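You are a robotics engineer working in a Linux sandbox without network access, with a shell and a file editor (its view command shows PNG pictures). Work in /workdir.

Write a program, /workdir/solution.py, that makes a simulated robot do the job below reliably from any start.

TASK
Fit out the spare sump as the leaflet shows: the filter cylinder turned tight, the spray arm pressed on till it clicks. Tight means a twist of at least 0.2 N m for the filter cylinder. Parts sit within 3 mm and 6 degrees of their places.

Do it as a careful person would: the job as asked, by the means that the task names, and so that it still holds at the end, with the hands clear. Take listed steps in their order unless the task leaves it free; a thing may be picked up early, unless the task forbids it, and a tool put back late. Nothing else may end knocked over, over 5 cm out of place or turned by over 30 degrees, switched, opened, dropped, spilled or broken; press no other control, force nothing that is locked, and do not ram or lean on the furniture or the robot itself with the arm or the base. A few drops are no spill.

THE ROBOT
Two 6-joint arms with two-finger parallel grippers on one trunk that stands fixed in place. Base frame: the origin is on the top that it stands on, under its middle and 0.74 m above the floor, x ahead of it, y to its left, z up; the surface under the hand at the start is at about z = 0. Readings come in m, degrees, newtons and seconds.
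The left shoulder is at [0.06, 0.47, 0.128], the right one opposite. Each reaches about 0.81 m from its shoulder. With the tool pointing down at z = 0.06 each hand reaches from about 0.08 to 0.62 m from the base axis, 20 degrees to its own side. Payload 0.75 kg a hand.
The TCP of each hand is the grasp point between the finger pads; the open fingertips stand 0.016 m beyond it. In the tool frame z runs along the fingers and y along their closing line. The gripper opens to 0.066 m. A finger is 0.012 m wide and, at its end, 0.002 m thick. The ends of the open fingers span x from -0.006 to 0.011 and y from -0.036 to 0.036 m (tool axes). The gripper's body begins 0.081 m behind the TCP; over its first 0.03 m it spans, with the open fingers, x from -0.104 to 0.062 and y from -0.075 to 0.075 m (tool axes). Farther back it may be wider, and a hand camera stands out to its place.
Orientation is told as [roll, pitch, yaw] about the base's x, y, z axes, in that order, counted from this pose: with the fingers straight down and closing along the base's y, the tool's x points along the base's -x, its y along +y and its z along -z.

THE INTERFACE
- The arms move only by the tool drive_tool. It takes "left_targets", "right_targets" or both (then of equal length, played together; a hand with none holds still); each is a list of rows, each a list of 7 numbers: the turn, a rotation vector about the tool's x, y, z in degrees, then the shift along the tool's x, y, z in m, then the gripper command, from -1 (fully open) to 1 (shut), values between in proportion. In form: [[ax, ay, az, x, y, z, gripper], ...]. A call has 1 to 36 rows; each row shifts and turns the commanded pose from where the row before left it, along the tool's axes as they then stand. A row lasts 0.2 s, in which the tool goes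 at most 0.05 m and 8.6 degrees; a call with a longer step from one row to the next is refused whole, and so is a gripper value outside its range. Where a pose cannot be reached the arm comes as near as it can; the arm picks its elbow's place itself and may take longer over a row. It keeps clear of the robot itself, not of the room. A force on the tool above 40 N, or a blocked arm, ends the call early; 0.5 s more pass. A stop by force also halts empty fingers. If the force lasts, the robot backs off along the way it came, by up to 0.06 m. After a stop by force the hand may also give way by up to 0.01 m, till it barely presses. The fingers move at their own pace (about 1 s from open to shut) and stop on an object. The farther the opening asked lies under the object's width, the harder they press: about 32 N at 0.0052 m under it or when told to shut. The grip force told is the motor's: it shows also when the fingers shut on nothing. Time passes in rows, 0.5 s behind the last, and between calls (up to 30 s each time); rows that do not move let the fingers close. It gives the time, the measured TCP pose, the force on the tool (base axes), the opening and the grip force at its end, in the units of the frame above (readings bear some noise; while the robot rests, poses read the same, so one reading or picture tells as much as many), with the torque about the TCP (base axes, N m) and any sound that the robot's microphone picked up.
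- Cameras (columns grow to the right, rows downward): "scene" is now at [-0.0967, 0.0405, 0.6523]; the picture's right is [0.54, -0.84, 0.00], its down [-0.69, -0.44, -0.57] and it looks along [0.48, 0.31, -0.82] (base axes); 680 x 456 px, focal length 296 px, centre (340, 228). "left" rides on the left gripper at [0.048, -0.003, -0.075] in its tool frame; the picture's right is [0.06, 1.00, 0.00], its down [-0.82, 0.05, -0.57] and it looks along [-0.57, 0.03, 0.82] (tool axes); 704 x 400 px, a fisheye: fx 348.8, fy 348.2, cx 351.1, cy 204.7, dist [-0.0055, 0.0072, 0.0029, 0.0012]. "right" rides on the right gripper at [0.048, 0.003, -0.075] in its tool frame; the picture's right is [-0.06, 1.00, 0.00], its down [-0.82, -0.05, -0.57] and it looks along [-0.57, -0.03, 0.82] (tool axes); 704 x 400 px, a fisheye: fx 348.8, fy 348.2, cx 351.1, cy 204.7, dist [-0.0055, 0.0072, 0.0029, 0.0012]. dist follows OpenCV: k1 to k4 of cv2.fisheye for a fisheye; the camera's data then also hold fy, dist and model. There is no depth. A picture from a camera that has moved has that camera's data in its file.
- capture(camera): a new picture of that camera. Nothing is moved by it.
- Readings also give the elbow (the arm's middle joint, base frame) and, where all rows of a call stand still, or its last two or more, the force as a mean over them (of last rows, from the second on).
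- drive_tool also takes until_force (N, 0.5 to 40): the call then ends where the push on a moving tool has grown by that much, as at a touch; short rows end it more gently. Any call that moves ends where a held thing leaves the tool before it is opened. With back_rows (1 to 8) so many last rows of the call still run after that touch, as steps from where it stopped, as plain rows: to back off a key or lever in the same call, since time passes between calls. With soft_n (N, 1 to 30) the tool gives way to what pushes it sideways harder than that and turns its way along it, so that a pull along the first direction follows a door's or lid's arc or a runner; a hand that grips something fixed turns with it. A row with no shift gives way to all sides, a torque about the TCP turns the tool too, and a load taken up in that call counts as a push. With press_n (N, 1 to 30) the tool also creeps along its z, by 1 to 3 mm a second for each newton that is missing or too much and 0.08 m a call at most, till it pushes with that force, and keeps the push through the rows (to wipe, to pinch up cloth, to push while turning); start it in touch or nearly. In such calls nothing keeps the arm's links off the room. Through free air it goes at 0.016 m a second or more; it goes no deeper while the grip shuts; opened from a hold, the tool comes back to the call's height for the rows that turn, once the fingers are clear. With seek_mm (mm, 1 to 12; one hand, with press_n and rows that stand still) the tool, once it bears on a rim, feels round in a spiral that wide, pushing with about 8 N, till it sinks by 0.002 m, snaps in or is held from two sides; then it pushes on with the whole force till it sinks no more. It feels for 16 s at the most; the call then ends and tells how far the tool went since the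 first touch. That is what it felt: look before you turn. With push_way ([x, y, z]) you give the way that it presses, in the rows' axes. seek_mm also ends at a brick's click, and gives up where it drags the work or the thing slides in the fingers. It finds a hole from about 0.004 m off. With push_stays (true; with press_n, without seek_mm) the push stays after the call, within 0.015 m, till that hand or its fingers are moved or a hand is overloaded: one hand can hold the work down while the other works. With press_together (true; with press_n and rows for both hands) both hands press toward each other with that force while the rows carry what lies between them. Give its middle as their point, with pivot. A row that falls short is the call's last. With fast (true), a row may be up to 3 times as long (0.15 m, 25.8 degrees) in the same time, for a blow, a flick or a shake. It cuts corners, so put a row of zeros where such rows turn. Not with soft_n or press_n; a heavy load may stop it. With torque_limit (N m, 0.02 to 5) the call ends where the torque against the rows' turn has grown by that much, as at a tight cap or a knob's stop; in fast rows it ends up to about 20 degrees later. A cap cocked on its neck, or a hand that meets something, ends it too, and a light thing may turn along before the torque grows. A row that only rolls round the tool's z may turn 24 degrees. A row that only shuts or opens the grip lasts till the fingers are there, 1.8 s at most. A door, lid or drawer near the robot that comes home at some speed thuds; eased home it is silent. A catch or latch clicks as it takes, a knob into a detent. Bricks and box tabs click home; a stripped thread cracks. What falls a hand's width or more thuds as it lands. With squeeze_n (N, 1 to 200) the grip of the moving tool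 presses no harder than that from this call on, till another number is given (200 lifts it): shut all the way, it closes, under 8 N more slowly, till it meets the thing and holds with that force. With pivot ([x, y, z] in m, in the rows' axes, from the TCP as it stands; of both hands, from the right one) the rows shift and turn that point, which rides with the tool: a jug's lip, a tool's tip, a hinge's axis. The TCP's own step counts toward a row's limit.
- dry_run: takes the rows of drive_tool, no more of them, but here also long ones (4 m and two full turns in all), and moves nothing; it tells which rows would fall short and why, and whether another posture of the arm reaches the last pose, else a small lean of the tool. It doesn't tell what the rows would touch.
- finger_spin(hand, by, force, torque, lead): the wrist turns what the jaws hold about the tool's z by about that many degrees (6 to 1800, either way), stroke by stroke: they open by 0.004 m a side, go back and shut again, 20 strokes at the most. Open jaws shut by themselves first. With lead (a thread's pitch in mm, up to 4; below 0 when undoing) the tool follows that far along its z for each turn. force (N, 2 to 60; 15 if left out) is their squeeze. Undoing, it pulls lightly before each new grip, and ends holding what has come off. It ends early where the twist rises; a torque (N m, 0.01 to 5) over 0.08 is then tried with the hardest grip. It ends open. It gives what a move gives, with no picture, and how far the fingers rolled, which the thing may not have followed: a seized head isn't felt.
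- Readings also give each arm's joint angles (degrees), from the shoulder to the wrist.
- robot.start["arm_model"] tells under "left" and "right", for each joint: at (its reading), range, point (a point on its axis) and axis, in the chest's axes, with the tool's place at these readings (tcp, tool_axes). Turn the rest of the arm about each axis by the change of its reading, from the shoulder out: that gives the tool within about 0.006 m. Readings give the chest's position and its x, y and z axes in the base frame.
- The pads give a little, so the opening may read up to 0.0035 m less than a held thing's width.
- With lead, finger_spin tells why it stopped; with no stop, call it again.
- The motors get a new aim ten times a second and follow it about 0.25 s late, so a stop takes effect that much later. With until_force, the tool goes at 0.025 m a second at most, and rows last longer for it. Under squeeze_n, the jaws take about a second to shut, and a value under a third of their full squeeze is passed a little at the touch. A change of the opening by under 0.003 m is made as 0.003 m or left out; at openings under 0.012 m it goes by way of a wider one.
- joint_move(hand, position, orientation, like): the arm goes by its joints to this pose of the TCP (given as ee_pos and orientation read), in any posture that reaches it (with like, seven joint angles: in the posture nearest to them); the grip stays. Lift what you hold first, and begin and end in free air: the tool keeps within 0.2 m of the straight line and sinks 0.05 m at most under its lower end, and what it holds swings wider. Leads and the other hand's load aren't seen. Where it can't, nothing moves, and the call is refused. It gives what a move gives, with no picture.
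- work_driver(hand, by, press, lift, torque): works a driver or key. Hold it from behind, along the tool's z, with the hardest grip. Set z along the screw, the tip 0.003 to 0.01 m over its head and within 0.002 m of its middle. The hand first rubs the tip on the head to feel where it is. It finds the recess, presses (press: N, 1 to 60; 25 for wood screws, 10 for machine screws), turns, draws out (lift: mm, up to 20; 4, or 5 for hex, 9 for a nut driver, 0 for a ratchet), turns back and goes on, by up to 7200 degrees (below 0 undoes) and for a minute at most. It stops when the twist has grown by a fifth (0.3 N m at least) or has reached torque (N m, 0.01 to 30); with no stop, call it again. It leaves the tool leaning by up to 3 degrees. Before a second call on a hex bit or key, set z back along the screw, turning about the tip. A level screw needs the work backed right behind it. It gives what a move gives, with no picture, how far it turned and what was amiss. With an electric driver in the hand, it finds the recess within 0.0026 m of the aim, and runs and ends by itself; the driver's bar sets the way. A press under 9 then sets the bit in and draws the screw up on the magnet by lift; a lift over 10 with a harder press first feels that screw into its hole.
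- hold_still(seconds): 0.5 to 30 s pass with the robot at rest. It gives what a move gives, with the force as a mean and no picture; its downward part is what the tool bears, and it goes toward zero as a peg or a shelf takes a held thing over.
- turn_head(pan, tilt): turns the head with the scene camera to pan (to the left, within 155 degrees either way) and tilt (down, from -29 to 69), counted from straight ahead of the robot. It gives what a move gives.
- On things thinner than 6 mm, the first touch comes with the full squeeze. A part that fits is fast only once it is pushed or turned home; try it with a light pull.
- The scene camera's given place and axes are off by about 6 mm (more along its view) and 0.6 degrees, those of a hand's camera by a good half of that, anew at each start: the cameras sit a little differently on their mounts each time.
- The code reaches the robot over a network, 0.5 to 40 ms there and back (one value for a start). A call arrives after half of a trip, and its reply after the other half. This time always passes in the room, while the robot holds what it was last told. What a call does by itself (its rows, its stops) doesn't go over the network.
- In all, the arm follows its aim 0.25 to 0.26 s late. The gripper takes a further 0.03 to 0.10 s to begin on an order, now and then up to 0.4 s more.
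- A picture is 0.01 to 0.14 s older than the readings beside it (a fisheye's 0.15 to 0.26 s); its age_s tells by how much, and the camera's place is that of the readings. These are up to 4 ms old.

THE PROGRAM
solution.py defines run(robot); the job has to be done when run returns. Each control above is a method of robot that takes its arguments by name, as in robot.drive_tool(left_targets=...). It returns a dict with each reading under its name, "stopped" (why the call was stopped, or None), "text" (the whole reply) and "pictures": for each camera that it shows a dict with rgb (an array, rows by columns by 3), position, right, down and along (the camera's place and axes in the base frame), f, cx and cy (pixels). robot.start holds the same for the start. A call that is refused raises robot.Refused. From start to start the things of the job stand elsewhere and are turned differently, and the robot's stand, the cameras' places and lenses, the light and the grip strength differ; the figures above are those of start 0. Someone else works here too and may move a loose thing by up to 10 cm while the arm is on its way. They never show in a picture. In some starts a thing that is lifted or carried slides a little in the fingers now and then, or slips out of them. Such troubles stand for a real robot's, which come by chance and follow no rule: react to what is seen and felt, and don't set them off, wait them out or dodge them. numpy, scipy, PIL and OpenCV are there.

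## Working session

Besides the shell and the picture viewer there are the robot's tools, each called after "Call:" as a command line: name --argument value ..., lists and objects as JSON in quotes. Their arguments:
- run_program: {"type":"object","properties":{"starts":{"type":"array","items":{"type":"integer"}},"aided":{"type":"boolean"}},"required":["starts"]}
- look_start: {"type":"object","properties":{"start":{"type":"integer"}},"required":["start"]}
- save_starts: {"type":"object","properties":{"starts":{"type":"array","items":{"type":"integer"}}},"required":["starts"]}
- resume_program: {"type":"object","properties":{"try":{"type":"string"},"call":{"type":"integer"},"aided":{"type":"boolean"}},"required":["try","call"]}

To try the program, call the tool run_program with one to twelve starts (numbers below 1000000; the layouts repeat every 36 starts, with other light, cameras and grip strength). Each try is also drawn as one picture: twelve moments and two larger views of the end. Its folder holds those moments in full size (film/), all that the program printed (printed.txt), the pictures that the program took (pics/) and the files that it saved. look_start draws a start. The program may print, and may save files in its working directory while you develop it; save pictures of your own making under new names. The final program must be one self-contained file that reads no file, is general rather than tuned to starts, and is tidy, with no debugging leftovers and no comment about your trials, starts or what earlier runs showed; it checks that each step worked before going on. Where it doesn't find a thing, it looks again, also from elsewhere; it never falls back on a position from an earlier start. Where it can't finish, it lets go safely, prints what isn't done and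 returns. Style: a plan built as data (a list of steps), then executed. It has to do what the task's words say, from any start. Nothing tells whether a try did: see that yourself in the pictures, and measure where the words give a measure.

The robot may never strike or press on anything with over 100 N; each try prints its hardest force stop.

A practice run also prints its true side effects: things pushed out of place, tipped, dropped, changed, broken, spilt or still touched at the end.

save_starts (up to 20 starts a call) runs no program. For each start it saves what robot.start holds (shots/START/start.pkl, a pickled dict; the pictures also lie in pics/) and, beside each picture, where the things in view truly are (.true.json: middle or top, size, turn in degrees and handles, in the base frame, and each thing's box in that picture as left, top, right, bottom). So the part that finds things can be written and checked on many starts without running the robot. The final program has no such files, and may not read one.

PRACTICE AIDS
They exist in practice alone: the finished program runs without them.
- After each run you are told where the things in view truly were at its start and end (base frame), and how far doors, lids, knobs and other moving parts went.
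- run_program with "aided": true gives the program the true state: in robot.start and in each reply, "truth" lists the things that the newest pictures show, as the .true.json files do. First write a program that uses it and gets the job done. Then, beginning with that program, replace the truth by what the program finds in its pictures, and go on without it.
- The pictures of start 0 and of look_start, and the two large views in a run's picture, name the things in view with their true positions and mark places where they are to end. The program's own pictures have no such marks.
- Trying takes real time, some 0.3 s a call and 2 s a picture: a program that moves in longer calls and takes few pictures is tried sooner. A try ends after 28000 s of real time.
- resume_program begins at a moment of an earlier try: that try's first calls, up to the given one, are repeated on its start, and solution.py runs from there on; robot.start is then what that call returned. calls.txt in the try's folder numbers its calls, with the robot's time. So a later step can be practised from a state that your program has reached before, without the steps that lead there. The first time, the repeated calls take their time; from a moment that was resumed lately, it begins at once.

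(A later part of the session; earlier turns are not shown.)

```bash
cd /workdir && ls -la . src exp && wc -l src/*.py exp/*.py && cat src/a_head.py src/b_shapes.py
```

```text
.:
total 17616
drwxr-xr-x  9 agent agent     4096 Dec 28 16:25 .
drwxr-xr-x 22 root  root      4096 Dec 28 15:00 ..
-rw-r--r--  1 agent agent 17720339 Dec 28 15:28 all_ba.pkl
-rw-r--r--  1 agent agent    41570 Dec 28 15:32 all_ba3.pkl
-rw-r--r--  1 agent agent     6325 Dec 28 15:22 ba.py
-rw-r--r--  1 agent agent     4198 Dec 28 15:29 ba2.py
-rw-r--r--  1 agent agent     3452 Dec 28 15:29 ba3.py
-rw-r--r--  1 agent agent     7313 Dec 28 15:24 ba_all.py
-rw-r--r--  1 agent agent     4128 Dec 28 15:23 ba_fing.py
-rw-r--r--  1 agent agent     1689 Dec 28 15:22 ba_sump.py
-rw-r--r--  1 agent agent    72904 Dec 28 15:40 cal.pkl
-rw-r--r--  1 agent agent      102 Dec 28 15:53 core.py
drwxr-xr-x  2 agent agent     4096 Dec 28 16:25 exp
-rw-r--r--  1 agent agent      600 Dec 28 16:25 fitsio.py
-rw-r--r--  1 agent agent      673 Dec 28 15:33 kin0.py
-rw-r--r--  1 agent agent     1881 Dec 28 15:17 lib0.py
-rw-r--r--  1 agent agent      354 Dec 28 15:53 mk.py
-rw-r--r--  1 agent agent      648 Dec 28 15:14 mont.py
drwxr-xr-x  2 agent agent     4096 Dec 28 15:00 pics
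drwxr-xr-x 19 agent agent     4096 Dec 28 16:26 runs
-rw-r--r--  1 agent agent      236 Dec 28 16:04 sd.py
drwxr-xr-x 42 agent agent     4096 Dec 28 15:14 shots
-rw-r--r--  1 agent agent      433 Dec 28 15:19 showlog.py
-rw-r--r--  1 agent agent    33666 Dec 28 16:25 solution.py
drwxr-xr-x  2 agent agent     4096 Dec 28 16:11 src
drwxr-xr-x  3 agent agent     4096 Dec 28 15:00 start0
-rw-r--r--  1 agent agent     1223 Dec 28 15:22 sump_ba.pkl
-rw-r--r--  1 agent agent      845 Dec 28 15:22 t1.py
-rw-r--r--  1 agent agent      511 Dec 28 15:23 t2.py
-rw-r--r--  1 agent agent      964 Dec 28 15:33 t3.py
-rw-r--r--  1 agent agent     1682 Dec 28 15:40 t4.py
-rw-r--r--  1 agent agent      815 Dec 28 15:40 t5.py
-rw-r--r--  1 agent agent     1077 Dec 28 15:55 t6.py
-rw-r--r--  1 agent agent     1099 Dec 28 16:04 t7.py
-rw-r--r--  1 agent agent      816 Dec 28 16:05 t8.py
-rw-r--r--  1 agent agent      798 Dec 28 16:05 t9.py
-rw-r--r--  1 agent agent      882 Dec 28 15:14 tab.py
drwxr-xr-x  2 agent agent     4096 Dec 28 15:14 v
-rw-r--r--  1 agent agent     2388 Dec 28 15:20 vis0.py

exp:
total 44
drwxr-xr-x 2 agent agent 4096 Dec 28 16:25 .
drwxr-xr-x 9 agent agent 4096 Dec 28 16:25 ..
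-rw-r--r-- 1 agent agent 1293 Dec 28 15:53 e1.py
-rw-r--r-- 1 agent agent 3922 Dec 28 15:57 e2.py
-rw-r--r-- 1 agent agent 1150 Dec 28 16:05 e3.py
-rw-r--r-- 1 agent agent 1548 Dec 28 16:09 e4.py
-rw-r--r-- 1 agent agent 1198 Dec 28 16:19 e5.py
-rw-r--r-- 1 agent agent 3869 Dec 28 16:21 e6.py
-rw-r--r-- 1 agent agent  865 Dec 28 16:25 e7.py
-rw-r--r-- 1 agent agent 2744 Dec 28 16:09 h.py
-rw-r--r-- 1 agent agent 1937 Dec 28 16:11 rec.py

src:
total 44
drwxr-xr-x 2 agent agent 4096 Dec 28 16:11 .
drwxr-xr-x 9 agent agent 4096 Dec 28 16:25 ..
-rw-r--r-- 1 agent agent 2625 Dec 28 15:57 a_head.py
-rw-r--r-- 1 agent agent 7740 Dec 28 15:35 b_shapes.py
-rw-r--r-- 1 agent agent 9340 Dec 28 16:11 c_vision.py
-rw-r--r-- 1 agent agent 1916 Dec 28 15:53 d_kin.py
-rw-r--r-- 1 agent agent 6491 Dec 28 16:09 e_arm.py
  110 src/a_head.py
  173 src/b_shapes.py
  166 src/c_vision.py
   40 src/d_kin.py
  140 src/e_arm.py
   22 exp/e1.py
   66 exp/e2.py
   21 exp/e3.py
   29 exp/e4.py
   20 exp/e5.py
   50 exp/e6.py
   15 exp/e7.py
   48 exp/h.py
   28 exp/rec.py
  928 total
"""Fit out the spare sump: screen, filter cylinder, strainer basket, bearing ring, spray arm.

The head camera finds the parts roughly. The hand cameras then fit edge models of the parts,
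which gives their place relative to the fingers and also calibrates the arms' joint readings.
Lengths are in metres, angles in radians, and a pose is a 4 x 4 matrix in the base frame.
"""
from dataclasses import dataclass, field

import cv2
import numpy as np
from scipy.ndimage import map_coordinates, maximum_filter
from scipy.spatial.transform import Rotation

DEG = np.pi / 180
UP = np.array([0.0, 0.0, 1.0])


class Trouble(Exception):
    """A step did not work as it should."""


# ---------------------------------------------------------------- poses

def turn(vector):
    return Rotation.from_rotvec(vector).as_matrix()


def turn_vector(matrix):
    return Rotation.from_matrix(matrix).as_rotvec()


def pose(place=(0, 0, 0), axes=None):
    out = np.eye(4)
    out[:3, 3] = place
    if axes is not None:
        out[:3, :3] = axes
    return out


def upright(x, y, z=0.0, yaw=0.0):
    return pose((x, y, z), turn(UP * yaw))


def squared(axes):
    u, _, v = np.linalg.svd(axes)
    return u @ v


def inverse(t):
    return pose(-t[:3, :3].T @ t[:3, 3], t[:3, :3].T)


def carry(t, points):
    return np.asarray(points) @ t[:3, :3].T + t[:3, 3]


def nudged(t, step):
    """The pose shifted by step[:3] and turned in place by step[3:], in base axes."""
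    return pose(t[:3, 3] + step[:3], turn(step[3:]) @ t[:3, :3])


def raised(t, height):
    return pose(t[:3, 3] + UP * height, t[:3, :3])


def offset(start, end):
    """The step for which nudged(start, step) is end."""
    return np.r_[end[:3, 3] - start[:3, 3], turn_vector(end[:3, :3] @ start[:3, :3].T)]


def shifted_nudge(lever):
    """The matrix that turns a nudge of a body into that of a point riding on it at this lever."""
    out = np.eye(6)
    out[:3, 3:] = np.cross(np.eye(3), lever).T
    return out


def spread(*deviations):
    return np.diag(np.square(deviations))


def yaw_of(t):
    return np.arctan2(t[1, 0], t[0, 0])


def lean_of(t):
    return np.arccos(np.clip(t[2, 2], -1, 1))


def wrapped(angle, period=2 * np.pi):
    return (angle + period / 2) % period - period / 2


def length(vector):
    return np.linalg.norm(vector, axis=-1)


def unit(vector):
    return vector / (length(vector)[..., None] + 1e-12)


def grid(*axes):
    return np.stack(np.meshgrid(*axes, indexing="ij"), -1).reshape(-1, len(axes))


def span(half, step):
    count = int(np.ceil(half / step - 1e-9))
    return np.arange(-count, count + 1) * step


# ---------------------------------------------------------------- what the parts look like

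CHANNELS = np.array([[1 / 3, 1 / 3, 1 / 3], [-1, 0, 1], [1, 0, 0], [0, 0, 1]], np.float32)
LIGHT, BLUENESS, RED, BLUE = range(4)
RISES, FALLS, EITHER = 1, -1, 0        # what the channel does outward across an edge
FAR, NEAR, ALL = -1, 1, 0              # on which side of the thing, for the camera, it shows
EDGE = np.dtype([("at", float, 3), ("along", float, 3), ("out", float, 3),
                 ("channel", int), ("sign", int), ("side", int)])


def edge_points(at, along, out, channel, sign, side):
    points = np.zeros(len(at), EDGE)
    points["at"], points["along"], points["out"] = at, along, out
    points["channel"], points["sign"], points["side"] = channel, sign, side
    return points


def circle(radius, z, channel, sign, side=ALL, x=0.0, y=0.0, count=40, keep=None):
    angle = (np.arange(count) + 0.5) * 2 * np.pi / count
    out = np.c_[np.cos(angle), np.sin(angle), np.zeros(count)]
    if keep is not None:
        out = out[keep(out)]
    return edge_points(radius * out + (x, y, z), np.cross(UP, out), out, channel, sign, side)


def line(start, end, out, channel, sign, side=ALL, count=10):
    at = np.linspace(start, end, count + 2)[1:-1]
    return edge_points(at, unit(at[-1] - at[0]), unit(np.array(out, float)), channel, sign, side)


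@dataclass
class Drum:
    """An upright solid cylinder with round holes (x, y, radius) through it."""
    radius: float
    low: float
    high: float
    x: float = 0.0
    y: float = 0.0
    holes: tuple = ()

    def hides(self, points, eye, grow):
        ray = eye - points
        rise = np.where(abs(ray[:, 2]) < 1e-9, 1e-9, ray[:, 2])
        ends = (np.array([[self.low - grow], [self.high + grow]]) - points[:, 2]) / rise
        first, last = np.clip(ends.min(0), 0, 1), np.clip(ends.max(0), 0, 1)
        start, ray = points[:, :2], ray[:, :2]
        closest = (((self.x, self.y) - start) * ray).sum(1) / ((ray ** 2).sum(1) + 1e-12)
        closest = start + np.clip(closest, first, last)[:, None] * ray
        hit = (last > first) & (length(closest - (self.x, self.y)) < self.radius + grow)
        for x, y, radius in self.holes:
            widest = np.maximum(*(length(start + s[:, None] * ray - (x, y)) for s in (first, last)))
            hit &= widest > radius - grow
        return hit

    def distance(self, points):
        aside = length(points[..., :2] - (self.x, self.y)) - self.radius
        above = np.maximum(points[..., 2] - self.high, self.low - points[..., 2])
        outside = np.hypot(np.maximum(aside, 0), np.maximum(above, 0))
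        return outside + np.minimum(np.maximum(aside, above), 0)


@dataclass(eq=False)
class Shape:
    """A thing in its own frame: the origin under its middle, z up."""
    name: str
    edges: np.ndarray
    drums: list
    period: float = 0.0    # the turn after which it looks the same; 0 if it is round

    def __post_init__(self):
        self.edges = np.concatenate(self.edges)
        self.height = max(drum.high for drum in self.drums)
        self.radius = max(np.hypot(drum.x, drum.y) + drum.radius for drum in self.drums)


# The sump's and the screen's x axis runs from the spindle to the bore.
BORE_X, SPINDLE_X = 0.04, -0.04
BORE_FLOOR, DISH_FLOOR, RIM_TOP, SHOULDER, SPINDLE_TOP = 0.022, 0.072, 0.0785, 0.116, 0.145
NOZZLES = [(way * x, way * y) for way in (1, -1)
           for x, y in ((0.045, 0.004), (0.072, -0.004), (0.098, 0.003), (0.124, -0.002))]

SUMP = Shape("sump", [
    circle(0.096, RIM_TOP, BLUENESS, FALLS, FAR, count=120),
    circle(0.0266, DISH_FLOOR, LIGHT, RISES, x=BORE_X, count=60),
    circle(0.0266, BORE_FLOOR + 0.0004, LIGHT, RISES, x=BORE_X),
    circle(0.0074, SPINDLE_TOP, LIGHT, RISES, x=SPINDLE_X, count=30),
    circle(0.0154, SHOULDER, LIGHT, EITHER, x=SPINDLE_X, count=24),
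], [
    Drum(0.096, 0.0, DISH_FLOOR, holes=((BORE_X, 0, 0.0266),)),
    Drum(0.096, DISH_FLOOR, RIM_TOP, holes=((0, 0, 0.090),)),
    Drum(0.0154, DISH_FLOOR, SHOULDER, x=SPINDLE_X),
    Drum(0.011, SHOULDER, SPINDLE_TOP, x=SPINDLE_X),
], 2 * np.pi)

SCREEN = Shape("flat filter screen", [
    circle(0.0885, 0.002, RED, RISES, count=90),
    circle(0.083, 0.002, BLUE, FALLS, count=90),
    circle(0.0264, 0.002, BLUENESS, EITHER, x=BORE_X),
    circle(0.0234, 0.0202, LIGHT, RISES, FAR, x=SPINDLE_X),
    circle(0.0234, 0.0202, LIGHT, EITHER, NEAR, x=SPINDLE_X),
    circle(0.0182, 0.0202, LIGHT, EITHER, x=SPINDLE_X),
], [
    Drum(0.0885, 0.0, 0.002, holes=((BORE_X, 0, 0.0264), (SPINDLE_X, 0, 0.0182))),
    Drum(0.0234, 0.002, 0.0202, x=SPINDLE_X, holes=((SPINDLE_X, 0, 0.0182),)),
], 2 * np.pi)

CYLINDER = Shape("filter cylinder", [
    circle(0.0292, 0.067, BLUENESS, FALLS, FAR, count=60),
    circle(0.0292, 0.0512, BLUENESS, FALLS, NEAR, count=60),
    circle(0.0224, 0.067, BLUENESS, RISES, NEAR, count=60),
    circle(0.0224, 0.0523, BLUENESS, RISES, FAR, count=60),
    circle(0.0257, 0.0, RED, RISES, NEAR),
], [
    Drum(0.0257, 0.0, 0.0512, holes=((0, 0, 0.0224),)),
    Drum(0.0292, 0.0512, 0.067, holes=((0, 0, 0.0224),)),
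])

BASKET = Shape("strainer basket", [
    circle(0.026, 0.0405, BLUE, FALLS, FAR, count=60),
    circle(0.026, 0.0385, BLUE, FALLS, NEAR, count=60),
    circle(0.0178, 0.0405, BLUE, RISES, NEAR),
    circle(0.0186, 0.0, BLUE, FALLS, NEAR),
    *(line((-0.02, y, 0.055), (0.02, y, 0.055), (0, y, 0), BLUE, FALLS, count=14)
      for y in (0.0056, -0.0056)),
], [
    Drum(0.0186, 0.0, 0.0385),
    Drum(0.026, 0.0385, 0.0405),
    *(Drum(0.0056, 0.0405, 0.055, x=x) for x in np.linspace(-0.016, 0.016, 7)),
], np.pi)

RING = Shape("bearing ring", [
    circle(0.0185, 0.012, RED, RISES, FAR),
    circle(0.0185, 0.0, RED, RISES, NEAR),
    circle(0.012, 0.012, RED, FALLS, NEAR, count=30),
    circle(0.012, 0.0, RED, FALLS, FAR, count=30),
], [Drum(0.0185, 0.0, 0.012, holes=((0, 0, 0.012),))])

SPRAY_ARM = Shape("spray arm", [
    circle(0.024, 0.0227, BLUENESS, FALLS, FAR, keep=lambda out: abs(out[:, 1]) > 0.75),
    circle(0.024, 0.0, BLUENESS, FALLS, NEAR, keep=lambda out: abs(out[:, 1]) > 0.75),
    circle(0.024, 0.0227, LIGHT, EITHER),
    *(circle(0.0044, 0.017, BLUENESS, FALLS, x=x, y=y, count=10) for x, y in NOZZLES),
    *(line((0.03 * a, 0.018 * b, 0.0148), (0.12 * a, 0.0123 * b, 0.0148), (0, b, 0),
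           BLUENESS, FALLS, FAR, count=12) for a in (1, -1) for b in (1, -1)),
], [
    Drum(0.024, 0.0, 0.0227),
    *(Drum(0.0195 - 0.06 * abs(x), 0.003, 0.015, x=x) for x in np.linspace(-0.124, 0.124, 18)),
], np.pi)


def finger_shape(gap):
    """The outline of both fingertips in the tool frame, as the hand's own camera sees it."""
    edges = []
    for way in (1, -1):
        outer, corner, inner, outer_root, inner_root = (
            (x, way * (gap / 2 + y), z) for x, y, z in (
                (0.0085, 0.0017, 0.016), (0.0084, 0.0001, 0.016), (-0.0015, 0.0001, 0.016),
                (0.0157, 0.0172, -0.02), (-0.0179, 0.0046, -0.03)))
        edges += [line(outer, outer_root, (1, 0.3 * way, 0.3), LIGHT, RISES, count=16),
                  line(corner, inner, (0, -way, 0.3), LIGHT, RISES, count=8),
                  line(inner, inner_root, (-0.3, -way, 0), LIGHT, RISES, count=16)]
    return Shape("fingers", edges, [Drum(0.0, 0.0, 0.0)])


# One finger as two convex pieces (blade and knuckle); y counts outward from its pad.
FINGER_PIECES = [
    np.array([(0.0085, 0, 0.016), (0.0085, 0.0017, 0.016), (-0.0015, 0, 0.016),
              (0.0187, 0.024, -0.035), (-0.030, 0.008, -0.064), (0.0, 0.04, -0.06)]),
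    np.array([(x, y, z) for x, z in ((0.02, -0.03), (0.027, -0.036), (0.031, -0.045), (0.03, -0.07),
                                     (0.0, -0.07)) for y in (0.004, 0.033)]),
]
```

```bash
cd /workdir && cat src/c_vision.py
```

```text
# ---------------------------------------------------------------- fitting shapes to pictures

@dataclass
class Fit:
    pose: np.ndarray
    information: np.ndarray    # what the edges tell about a nudge of the pose
    support: float             # the share of the expected edges that was found
    count: int                 # how many edge points were found

    @property
    def good(self):
        return self.support > 0.5 and self.count >= 20


class View:
    """One picture, the camera's pose, and what is known to stand in the way."""

    def __init__(self, picture):
        axes = squared(np.array([picture["right"], picture["down"], picture["along"]]).T)
        self.camera = pose(picture["position"], axes)
        self.focal = np.array([picture["f"], picture.get("fy", picture["f"])])
        self.centre = np.array([picture["cx"], picture["cy"]]) - 0.5
        self.fisheye = picture["dist"] if picture.get("model") == "fisheye" else None
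        self.rgb = picture["rgb"].astype(np.float32)
        exposure = 110 / max(np.percentile(self.rgb.mean(2), 70), 20)
        planes = np.moveaxis(self.rgb @ CHANNELS.T * exposure, 2, 0).astype(np.float32)
        self.sharp = np.array([cv2.GaussianBlur(plane, (0, 0), 0.7) for plane in planes])
        soft = 1.0 if self.fisheye is None else 1.8
        self.soft = np.array([cv2.GaussianBlur(plane, (0, 0), soft) for plane in planes])
        self.usable = np.zeros(self.rgb.shape[:2], bool)
        self.usable[3:-3, 3:-3] = True

    def project(self, points):
        local = (np.asarray(points) - self.camera[:3, 3]) @ self.camera[:3, :3]
        if self.fisheye is None:
            return local[..., :2] / np.maximum(local[..., 2:], 1e-3) * self.focal + self.centre
        aside = np.hypot(local[..., 0], local[..., 1]) + 1e-12
        angle = np.arctan2(aside, local[..., 2])
        bent = angle * np.polyval([*self.fisheye[::-1], 1], np.minimum(angle, 1.6) ** 2)
        return local[..., :2] * (bent / aside)[..., None] * self.focal + self.centre

    def index(self, pixels):
        rows, columns = self.usable.shape
        return (np.clip(np.rint(pixels[..., 1]), 0, rows - 1).astype(int),
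                np.clip(np.rint(pixels[..., 0]), 0, columns - 1).astype(int))

    def cover(self, corners, margin):
        """Leave out the part of the picture that this convex body takes up."""
        ribs = np.linspace(corners[:, None], corners[None, :], 9).reshape(9, -1, 3)
        outline = np.clip(self.project(ribs), -3000, 3000).round().astype(np.int32)
        mask = np.zeros(self.usable.shape, np.uint8)
        count = len(corners)
        for a in range(count):
            for b in range(a):
                for c in range(b):
                    sides = [outline[:, i * count + j] for i, j in ((a, b), (b, c), (c, a))]
                    cv2.fillPoly(mask, [np.concatenate(sides)], 1)
        self.usable &= cv2.dilate(mask, np.ones((2 * margin + 1,) * 2, np.uint8)) == 0

    def shown_edges(self, shape, place, others):
        """The shape's edge points that nothing hides, with their pixels and outward normals."""
        edges = shape.edges
        eye = carry(inverse(place), self.camera[:3, 3])
        facing = (unit(eye - edges["at"]) * edges["out"]).sum(1)
        shown = (edges["side"] == ALL) | (facing * edges["side"] > 0.02)
        for drum in shape.drums:
            shown &= ~drum.hides(edges["at"], eye, -0.0006)
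        for other, other_place in others:
            points = carry(inverse(other_place) @ place, edges["at"])
            eye = carry(inverse(other_place), self.camera[:3, 3])
            for drum in other.drums:
                hidden = drum.hides(points, eye, 0.0012)
                touching = drum.distance(points) < 0.0012
                shown &= ~np.where(touching, drum.hides(points, eye, -0.0006), hidden)
        edges = edges[shown]
        pixels, ahead, outside = (self.project(carry(place, edges["at"] + 1e-4 * step))
                                  for step in (0, edges["along"], edges["out"]))
        normals = unit(ahead - pixels)[:, ::-1] * (-1, 1)
        normals *= np.sign(((outside - pixels) * normals).sum(1))[:, None]
        return edges, pixels, normals

    def scores(self, shape, place, shifts, others=()):
        """How well the shape's outline matches the picture at each shift of its place."""
        edges, _, normals = self.shown_edges(shape, place, others)
        signed = np.flatnonzero(edges["sign"] != EITHER)
        signed = signed[::max(1, len(signed) // 70)]
        edges, across = edges[signed], normals[signed] * (1.3 if self.fisheye is None else 2.5)
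        pixels = self.project(carry(place, edges["at"]) + shifts[:, None])
        outer, inner = (self.soft[(edges["channel"], *self.index(pixels + way * across))]
                        for way in (1, -1))
        usable = self.usable[self.index(pixels)]
        match = np.clip(edges["sign"] * (outer - inner) / 20, -0.6, 1) * usable
        return match.sum(1) / (0.7 * usable.sum(1) + 0.3 * len(edges) + 1)

    def search(self, shape, place, reach, depth=0.0, yaws=(0.0,), others=()):
        """The best matching pose within reach of the place, and its score."""
        sight = place[:3, 3] + UP * shape.height / 2 - self.camera[:3, 3]
        stride = length(sight) / self.focal[0] * (1.2 if self.fisheye is None else 4)
        across = unit(np.cross(sight, self.camera[:3, 0]))
        axes = np.array([unit(np.cross(across, sight)), across, unit(sight)])
        if not depth:
            axes = np.eye(3)
        shifts = grid(span(reach, stride), span(reach, stride), span(depth, 0.006)) @ axes
        best_score, best = -np.inf, place
        for yaw in yaws:
            turned = place @ upright(0, 0, 0, yaw)
            scores = self.scores(shape, turned, shifts, others)
            if scores.max() > best_score:
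                best_score = scores.max()
                best = nudged(turned, np.r_[shifts[scores.argmax()], 0, 0, 0])
        return best, best_score

    def find_edges(self, edges, pixels, normals, reach):
        """For each point: how far along its normal the nearest strong step lies, and its height."""
        steps = np.arange(-reach - 1.5, reach + 1.6, 0.5)
        channel = np.repeat(edges["channel"][:, None], len(steps), 1)
        profile = 0
        for aside in (-1.2, 0, 1.2):
            at = ((pixels + aside * normals[:, ::-1] * (-1, 1))[:, None]
                  + steps[:, None] * normals[:, None])
            profile = profile + map_coordinates(
                self.sharp, [channel, at[..., 1], at[..., 0]], order=1, mode="nearest") / 3
        slope = profile[:, 2:] - profile[:, :-2]
        slope = np.where(edges["sign"][:, None] == EITHER, abs(slope), slope * edges["sign"][:, None])
        before, middle, after, steps = slope[:, :-2], slope[:, 1:-1], slope[:, 2:], steps[2:-2]
        peaks = np.where((middle >= before) & (middle >= after), middle, 0)
        best = (np.sqrt(np.maximum(peaks, 0)) * np.exp(-0.8 * (steps / reach) ** 2)).argmax(1)
        before, height, after = (a[np.arange(len(best)), best] for a in (before, peaks, after))
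        fraction = 0.25 * (before - after) / np.minimum(before - 2 * height + after, -1e-6)
        return steps[best] + np.clip(fraction, -0.25, 0.25), height

    def refine(self, shape, place, doubt, others=(), expected=None, reaches=(8, 6, 4, 3, 2, 2)):
        """Move the shape until its edges lie on those in the picture.

        doubt: the covariance of the nudge from the expected pose to the true one.
        """
        expected = place if expected is None else expected
        stiffness = np.linalg.inv(doubt)
        for reach in reaches:
            edges, pixels, normals = self.shown_edges(shape, place, others)
            usable = self.usable[self.index(pixels)]
            if reach > 3:
                usable &= edges["sign"] != EITHER
            if usable.sum() < 8:
                return Fit(place, np.zeros((6, 6)), 0.0, 0)
            edges, pixels, normals = edges[usable], pixels[usable], normals[usable]
            distance, height = self.find_edges(edges, pixels, normals, reach)
            found = pixels + distance[:, None] * normals
            trust = np.clip((height - 1.2) / 5, 0, 1) * self.usable[self.index(found)]
            for _ in range(4):
                points = carry(place, edges["at"])
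                pixels = self.project(points)
                miss = ((found - pixels) * normals).sum(1)
                slope = np.stack([((self.project(points + 1e-5 * axis) - pixels) * normals).sum(1)
                                  for axis in np.eye(3)], 1) / 1e-5
                slope = np.c_[slope, np.cross(points - place[:3, 3], slope)]
                weight = trust / (1 + (miss / (0.3 * reach)) ** 2) ** 2 / (0.4 * reach) ** 2
                information = slope.T @ (slope * weight[:, None])
                pull = slope.T @ (weight * miss) + stiffness @ offset(place, expected)
                place = nudged(place, np.linalg.solve(information + stiffness, pull))
        tolerance = max(1.0, 0.0004 * np.median(length(slope[:, :3])))
        matched = (abs(miss) < tolerance) & (trust > 0.1)
        signed = edges["sign"] != EITHER
        return Fit(place, information, matched[signed].sum() / max(signed.sum(), 1), matched.sum())
```

```bash
cd /workdir && cat src/d_kin.py src/e_arm.py
```

```text
# ---------------------------------------------------------------- the arms' geometry

MOVING_JOINTS = [0, 1, 3, 4, 5, 6]
TOOL_DOWN = np.diag([-1.0, 1.0, -1.0])


class Linkage:
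    """Forward and inverse kinematics of one arm."""

    def __init__(self, start, side):
        model = start["arm_model"][side]
        chest = pose(start["chest position"], np.array(start["chest axes"]).T)
        self.home = np.radians(model["at"])[MOVING_JOINTS]
        self.limits = np.radians(model["range"])[MOVING_JOINTS]
        self.points = carry(chest, np.array(model["point"])[MOVING_JOINTS])
        self.axes = unit(np.array(model["axis"])[MOVING_JOINTS] @ chest[:3, :3].T)
        self.tool = chest @ pose(model["tcp"], squared(np.array(model["tool_axes"]).T))
        self.shoulder = self.points[1]

    def forward(self, joints):
        """The tool's pose, its nudge for a turn of each joint, and where the joints are."""
        link, axes, points = np.eye(4), [], []
        for axis, point, turned in zip(self.axes, self.points,
                                       turn(self.axes * (joints - self.home)[:, None])):
            axes.append(link[:3, :3] @ axis)
            points.append(carry(link, point))
            link = link @ pose(point - turned @ point, turned)
        tool, axes, points = link @ self.tool, np.array(axes), np.array(points)
        return tool, np.c_[np.cross(axes, tool[:3, 3] - points), axes].T, points

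    def solve(self, target, joints):
        """The joint angles near the given ones that reach the target, or None."""
        for _ in range(25):
            tool, slope, _ = self.forward(joints)
            miss = offset(tool, target)
            if length(miss) < 1e-5:
                return joints
            step = slope.T @ np.linalg.solve(slope @ slope.T + 1e-5 * np.eye(6), miss)
            joints = joints + step * min(1, 0.5 / abs(step).max())
        return None
# ---------------------------------------------------------------- moving an arm

WIDEST = 0.066
SHUT = 0.0
JITTER = np.array([0.05, 0.05, 0.08, 0.1, 0.1, 0.2]) * DEG
SLACK_DOUBT = np.array([1.2, 1.2, 1.2, 2.5, 2.0, 2.0]) * DEG
MODEL_DOUBT = spread(*[0.0013] * 3, *[0.4 * DEG] * 3)
ON_TABLE = np.eye(6)[:, [0, 1, 5]]


class Arm:
    """One arm with its gripper and camera. Poses are true ones, as well as they are known.

    The joints stand off their readings by a slack. It is estimated, together with the sump's
    place as this arm sees it, by a Kalman filter that every fitted picture feeds.
    """

    def __init__(self, robot, side):
        self.robot, self.side = robot, side
        self.linkage = Linkage(robot.start, side)
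        self.slack = np.zeros(6)
        self.sump = None
        self.doubt = spread(*SLACK_DOUBT, 0.015, 0.015, 3 * DEG)
        self.heading = np.zeros(6)
        self.opening = WIDEST
        self.mount = None
        self.take_reading(robot.start)

    def take_reading(self, reply):
        told = {key[len(self.side) + 1:]: value for key, value in reply.items()
                if key.startswith(self.side)}
        axes = Rotation.from_euler("xyz", told["orientation"], degrees=True).as_matrix()
        self.told_tool = pose(told["ee_pos"], axes @ TOOL_DOWN)
        joints = np.radians(told["joint angles"])[MOVING_JOINTS]
        finer = self.linkage.solve(self.told_tool, joints)
        self.told_joints = joints if finer is None else finer
        self.gap = told["finger_gap"]
        self.force, self.torque = np.array(told["ft_force"]), np.array(told["torque"])
        self.reply = reply

    @property
    def joints(self):
        return self.told_joints + self.slack

    @property
    def tool(self):
        return self.linkage.forward(self.joints)[0]

    def drive(self, steps, **options):
        """Play these steps, each a pose relative to the one before."""
        grip = float(np.clip(1 - 2 * self.opening / WIDEST, -1, 1))
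        rows = [[*np.degrees(turn_vector(step[:3, :3])).tolist(), *step[:3, 3].tolist(), grip]
                for step in steps]
        for first in range(0, len(rows), 36):
            targets = {self.side + "_targets": rows[first:first + 36]}
            self.take_reading(self.robot.drive_tool(**targets, **options))
            if self.reply["stopped"]:
                self.heading = np.zeros(6)
                break

    def steps_through(self, targets, stride):
        """Steps along straight lines, with each joint's aim leading it by its stiction."""
        place, joints, heading = self.tool, self.joints, self.heading
        reach = length(place[:2, 3] - self.linkage.shoulder[:2])
        stiction = np.array([0.26, 0.04 + 1.2 * reach, 0.28, 0.08, 0.12, 0.24]) * DEG
        aims = [self.linkage.forward(joints + heading * stiction)[0]]
        for target in targets:
            way = offset(place, target)
            count = max(length(way[:3]) / stride, length(way[3:]) / min(6 * DEG, 5 * stride))
            for share in np.linspace(0, 1, int(count) + 2)[1:]:
                ahead = self.linkage.solve(nudged(place, share * way), joints)
                if ahead is None:
                    raise Trouble(f"the {self.side} arm can't reach that far")
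                heading = np.where(abs(ahead - joints) > JITTER, np.sign(ahead - joints), heading)
                joints = ahead
                aims.append(self.linkage.forward(joints + heading * stiction)[0])
            place = target
        self.heading = heading
        return [inverse(before) @ after for before, after in zip(aims, aims[1:])]

    def move(self, *targets, stride=0.03, **options):
        self.drive(self.steps_through(targets, stride), **options)

    def settle(self, target, within=0.0008):
        """Correct the hand's pose until the readings say that it has arrived."""
        for _ in range(8):
            miss = offset(self.tool, target)
            if max(length(miss[:2]), abs(miss[2]) / 2, length(miss[3:]) / 15) < within:
                break
            self.move(target, stride=0.015)

    def set_opening(self, opening, **options):
        self.opening = opening
        self.drive([np.eye(4)] * 3, **options)

    def picture(self):
        """A view from the hand's camera, taken at rest."""
        self.take_reading(self.robot.hold_still(seconds=0.5))
        view = View(self.robot.capture(camera=self.side)["pictures"][self.side])
        if self.mount is None:
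            self.mount = self.find_mount(view)
        view.camera = self.tool @ self.mount
        for piece in FINGER_PIECES:
            for way in (1, -1):
                view.cover(carry(self.tool, (piece + (0, self.gap / 2, 0)) * (1, way, 1)), 4)
        return view

    def find_mount(self, view):
        """Where the camera truly sits on the hand, from how it sees the open fingers."""
        fingers = finger_shape(self.gap)
        place, _ = view.search(fingers, self.told_tool, 0.012, 0.018)
        fit = view.refine(fingers, place, spread(*[0.005] * 3, *[0.35 * DEG] * 3),
                          expected=self.told_tool)
        if not fit.good:
            raise Trouble(f"the {self.side} camera doesn't show the fingers")
        return inverse(fit.pose) @ view.camera

    def sighting(self, place, fixed):
        """How the seen pose of a thing depends on the filter's state, and its covariance."""
        tool, slope, _ = self.linkage.forward(self.joints)
        lever = shifted_nudge(place[:3, 3] - tool[:3, 3])
        link = np.c_[-lever @ slope, ON_TABLE * fixed]
        doubt = link @ self.doubt @ link.T + lever @ MODEL_DOUBT @ lever.T
        if not fixed:
            doubt += ON_TABLE @ spread(0.02, 0.02, 0.3) @ ON_TABLE.T
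        return link, doubt

    def learn(self, view, fit, expected, fixed):
        """Feed a fit to the filter; gives the fitted pose as the corrected arm sees it."""
        link, doubt = self.sighting(expected, fixed)
        gain = self.doubt @ link.T @ np.linalg.inv(doubt)
        left_over = np.linalg.inv(fit.information + np.linalg.inv(doubt))
        change = gain @ offset(expected, fit.pose)
        self.doubt = self.doubt - gain @ (doubt - left_over) @ gain.T
        self.slack = self.slack + change[:6]
        if self.sump is not None:
            self.sump = nudged(self.sump, ON_TABLE @ change[6:])
        seen = inverse(view.camera) @ fit.pose
        view.camera = self.tool @ self.mount
        return view.camera @ seen
```

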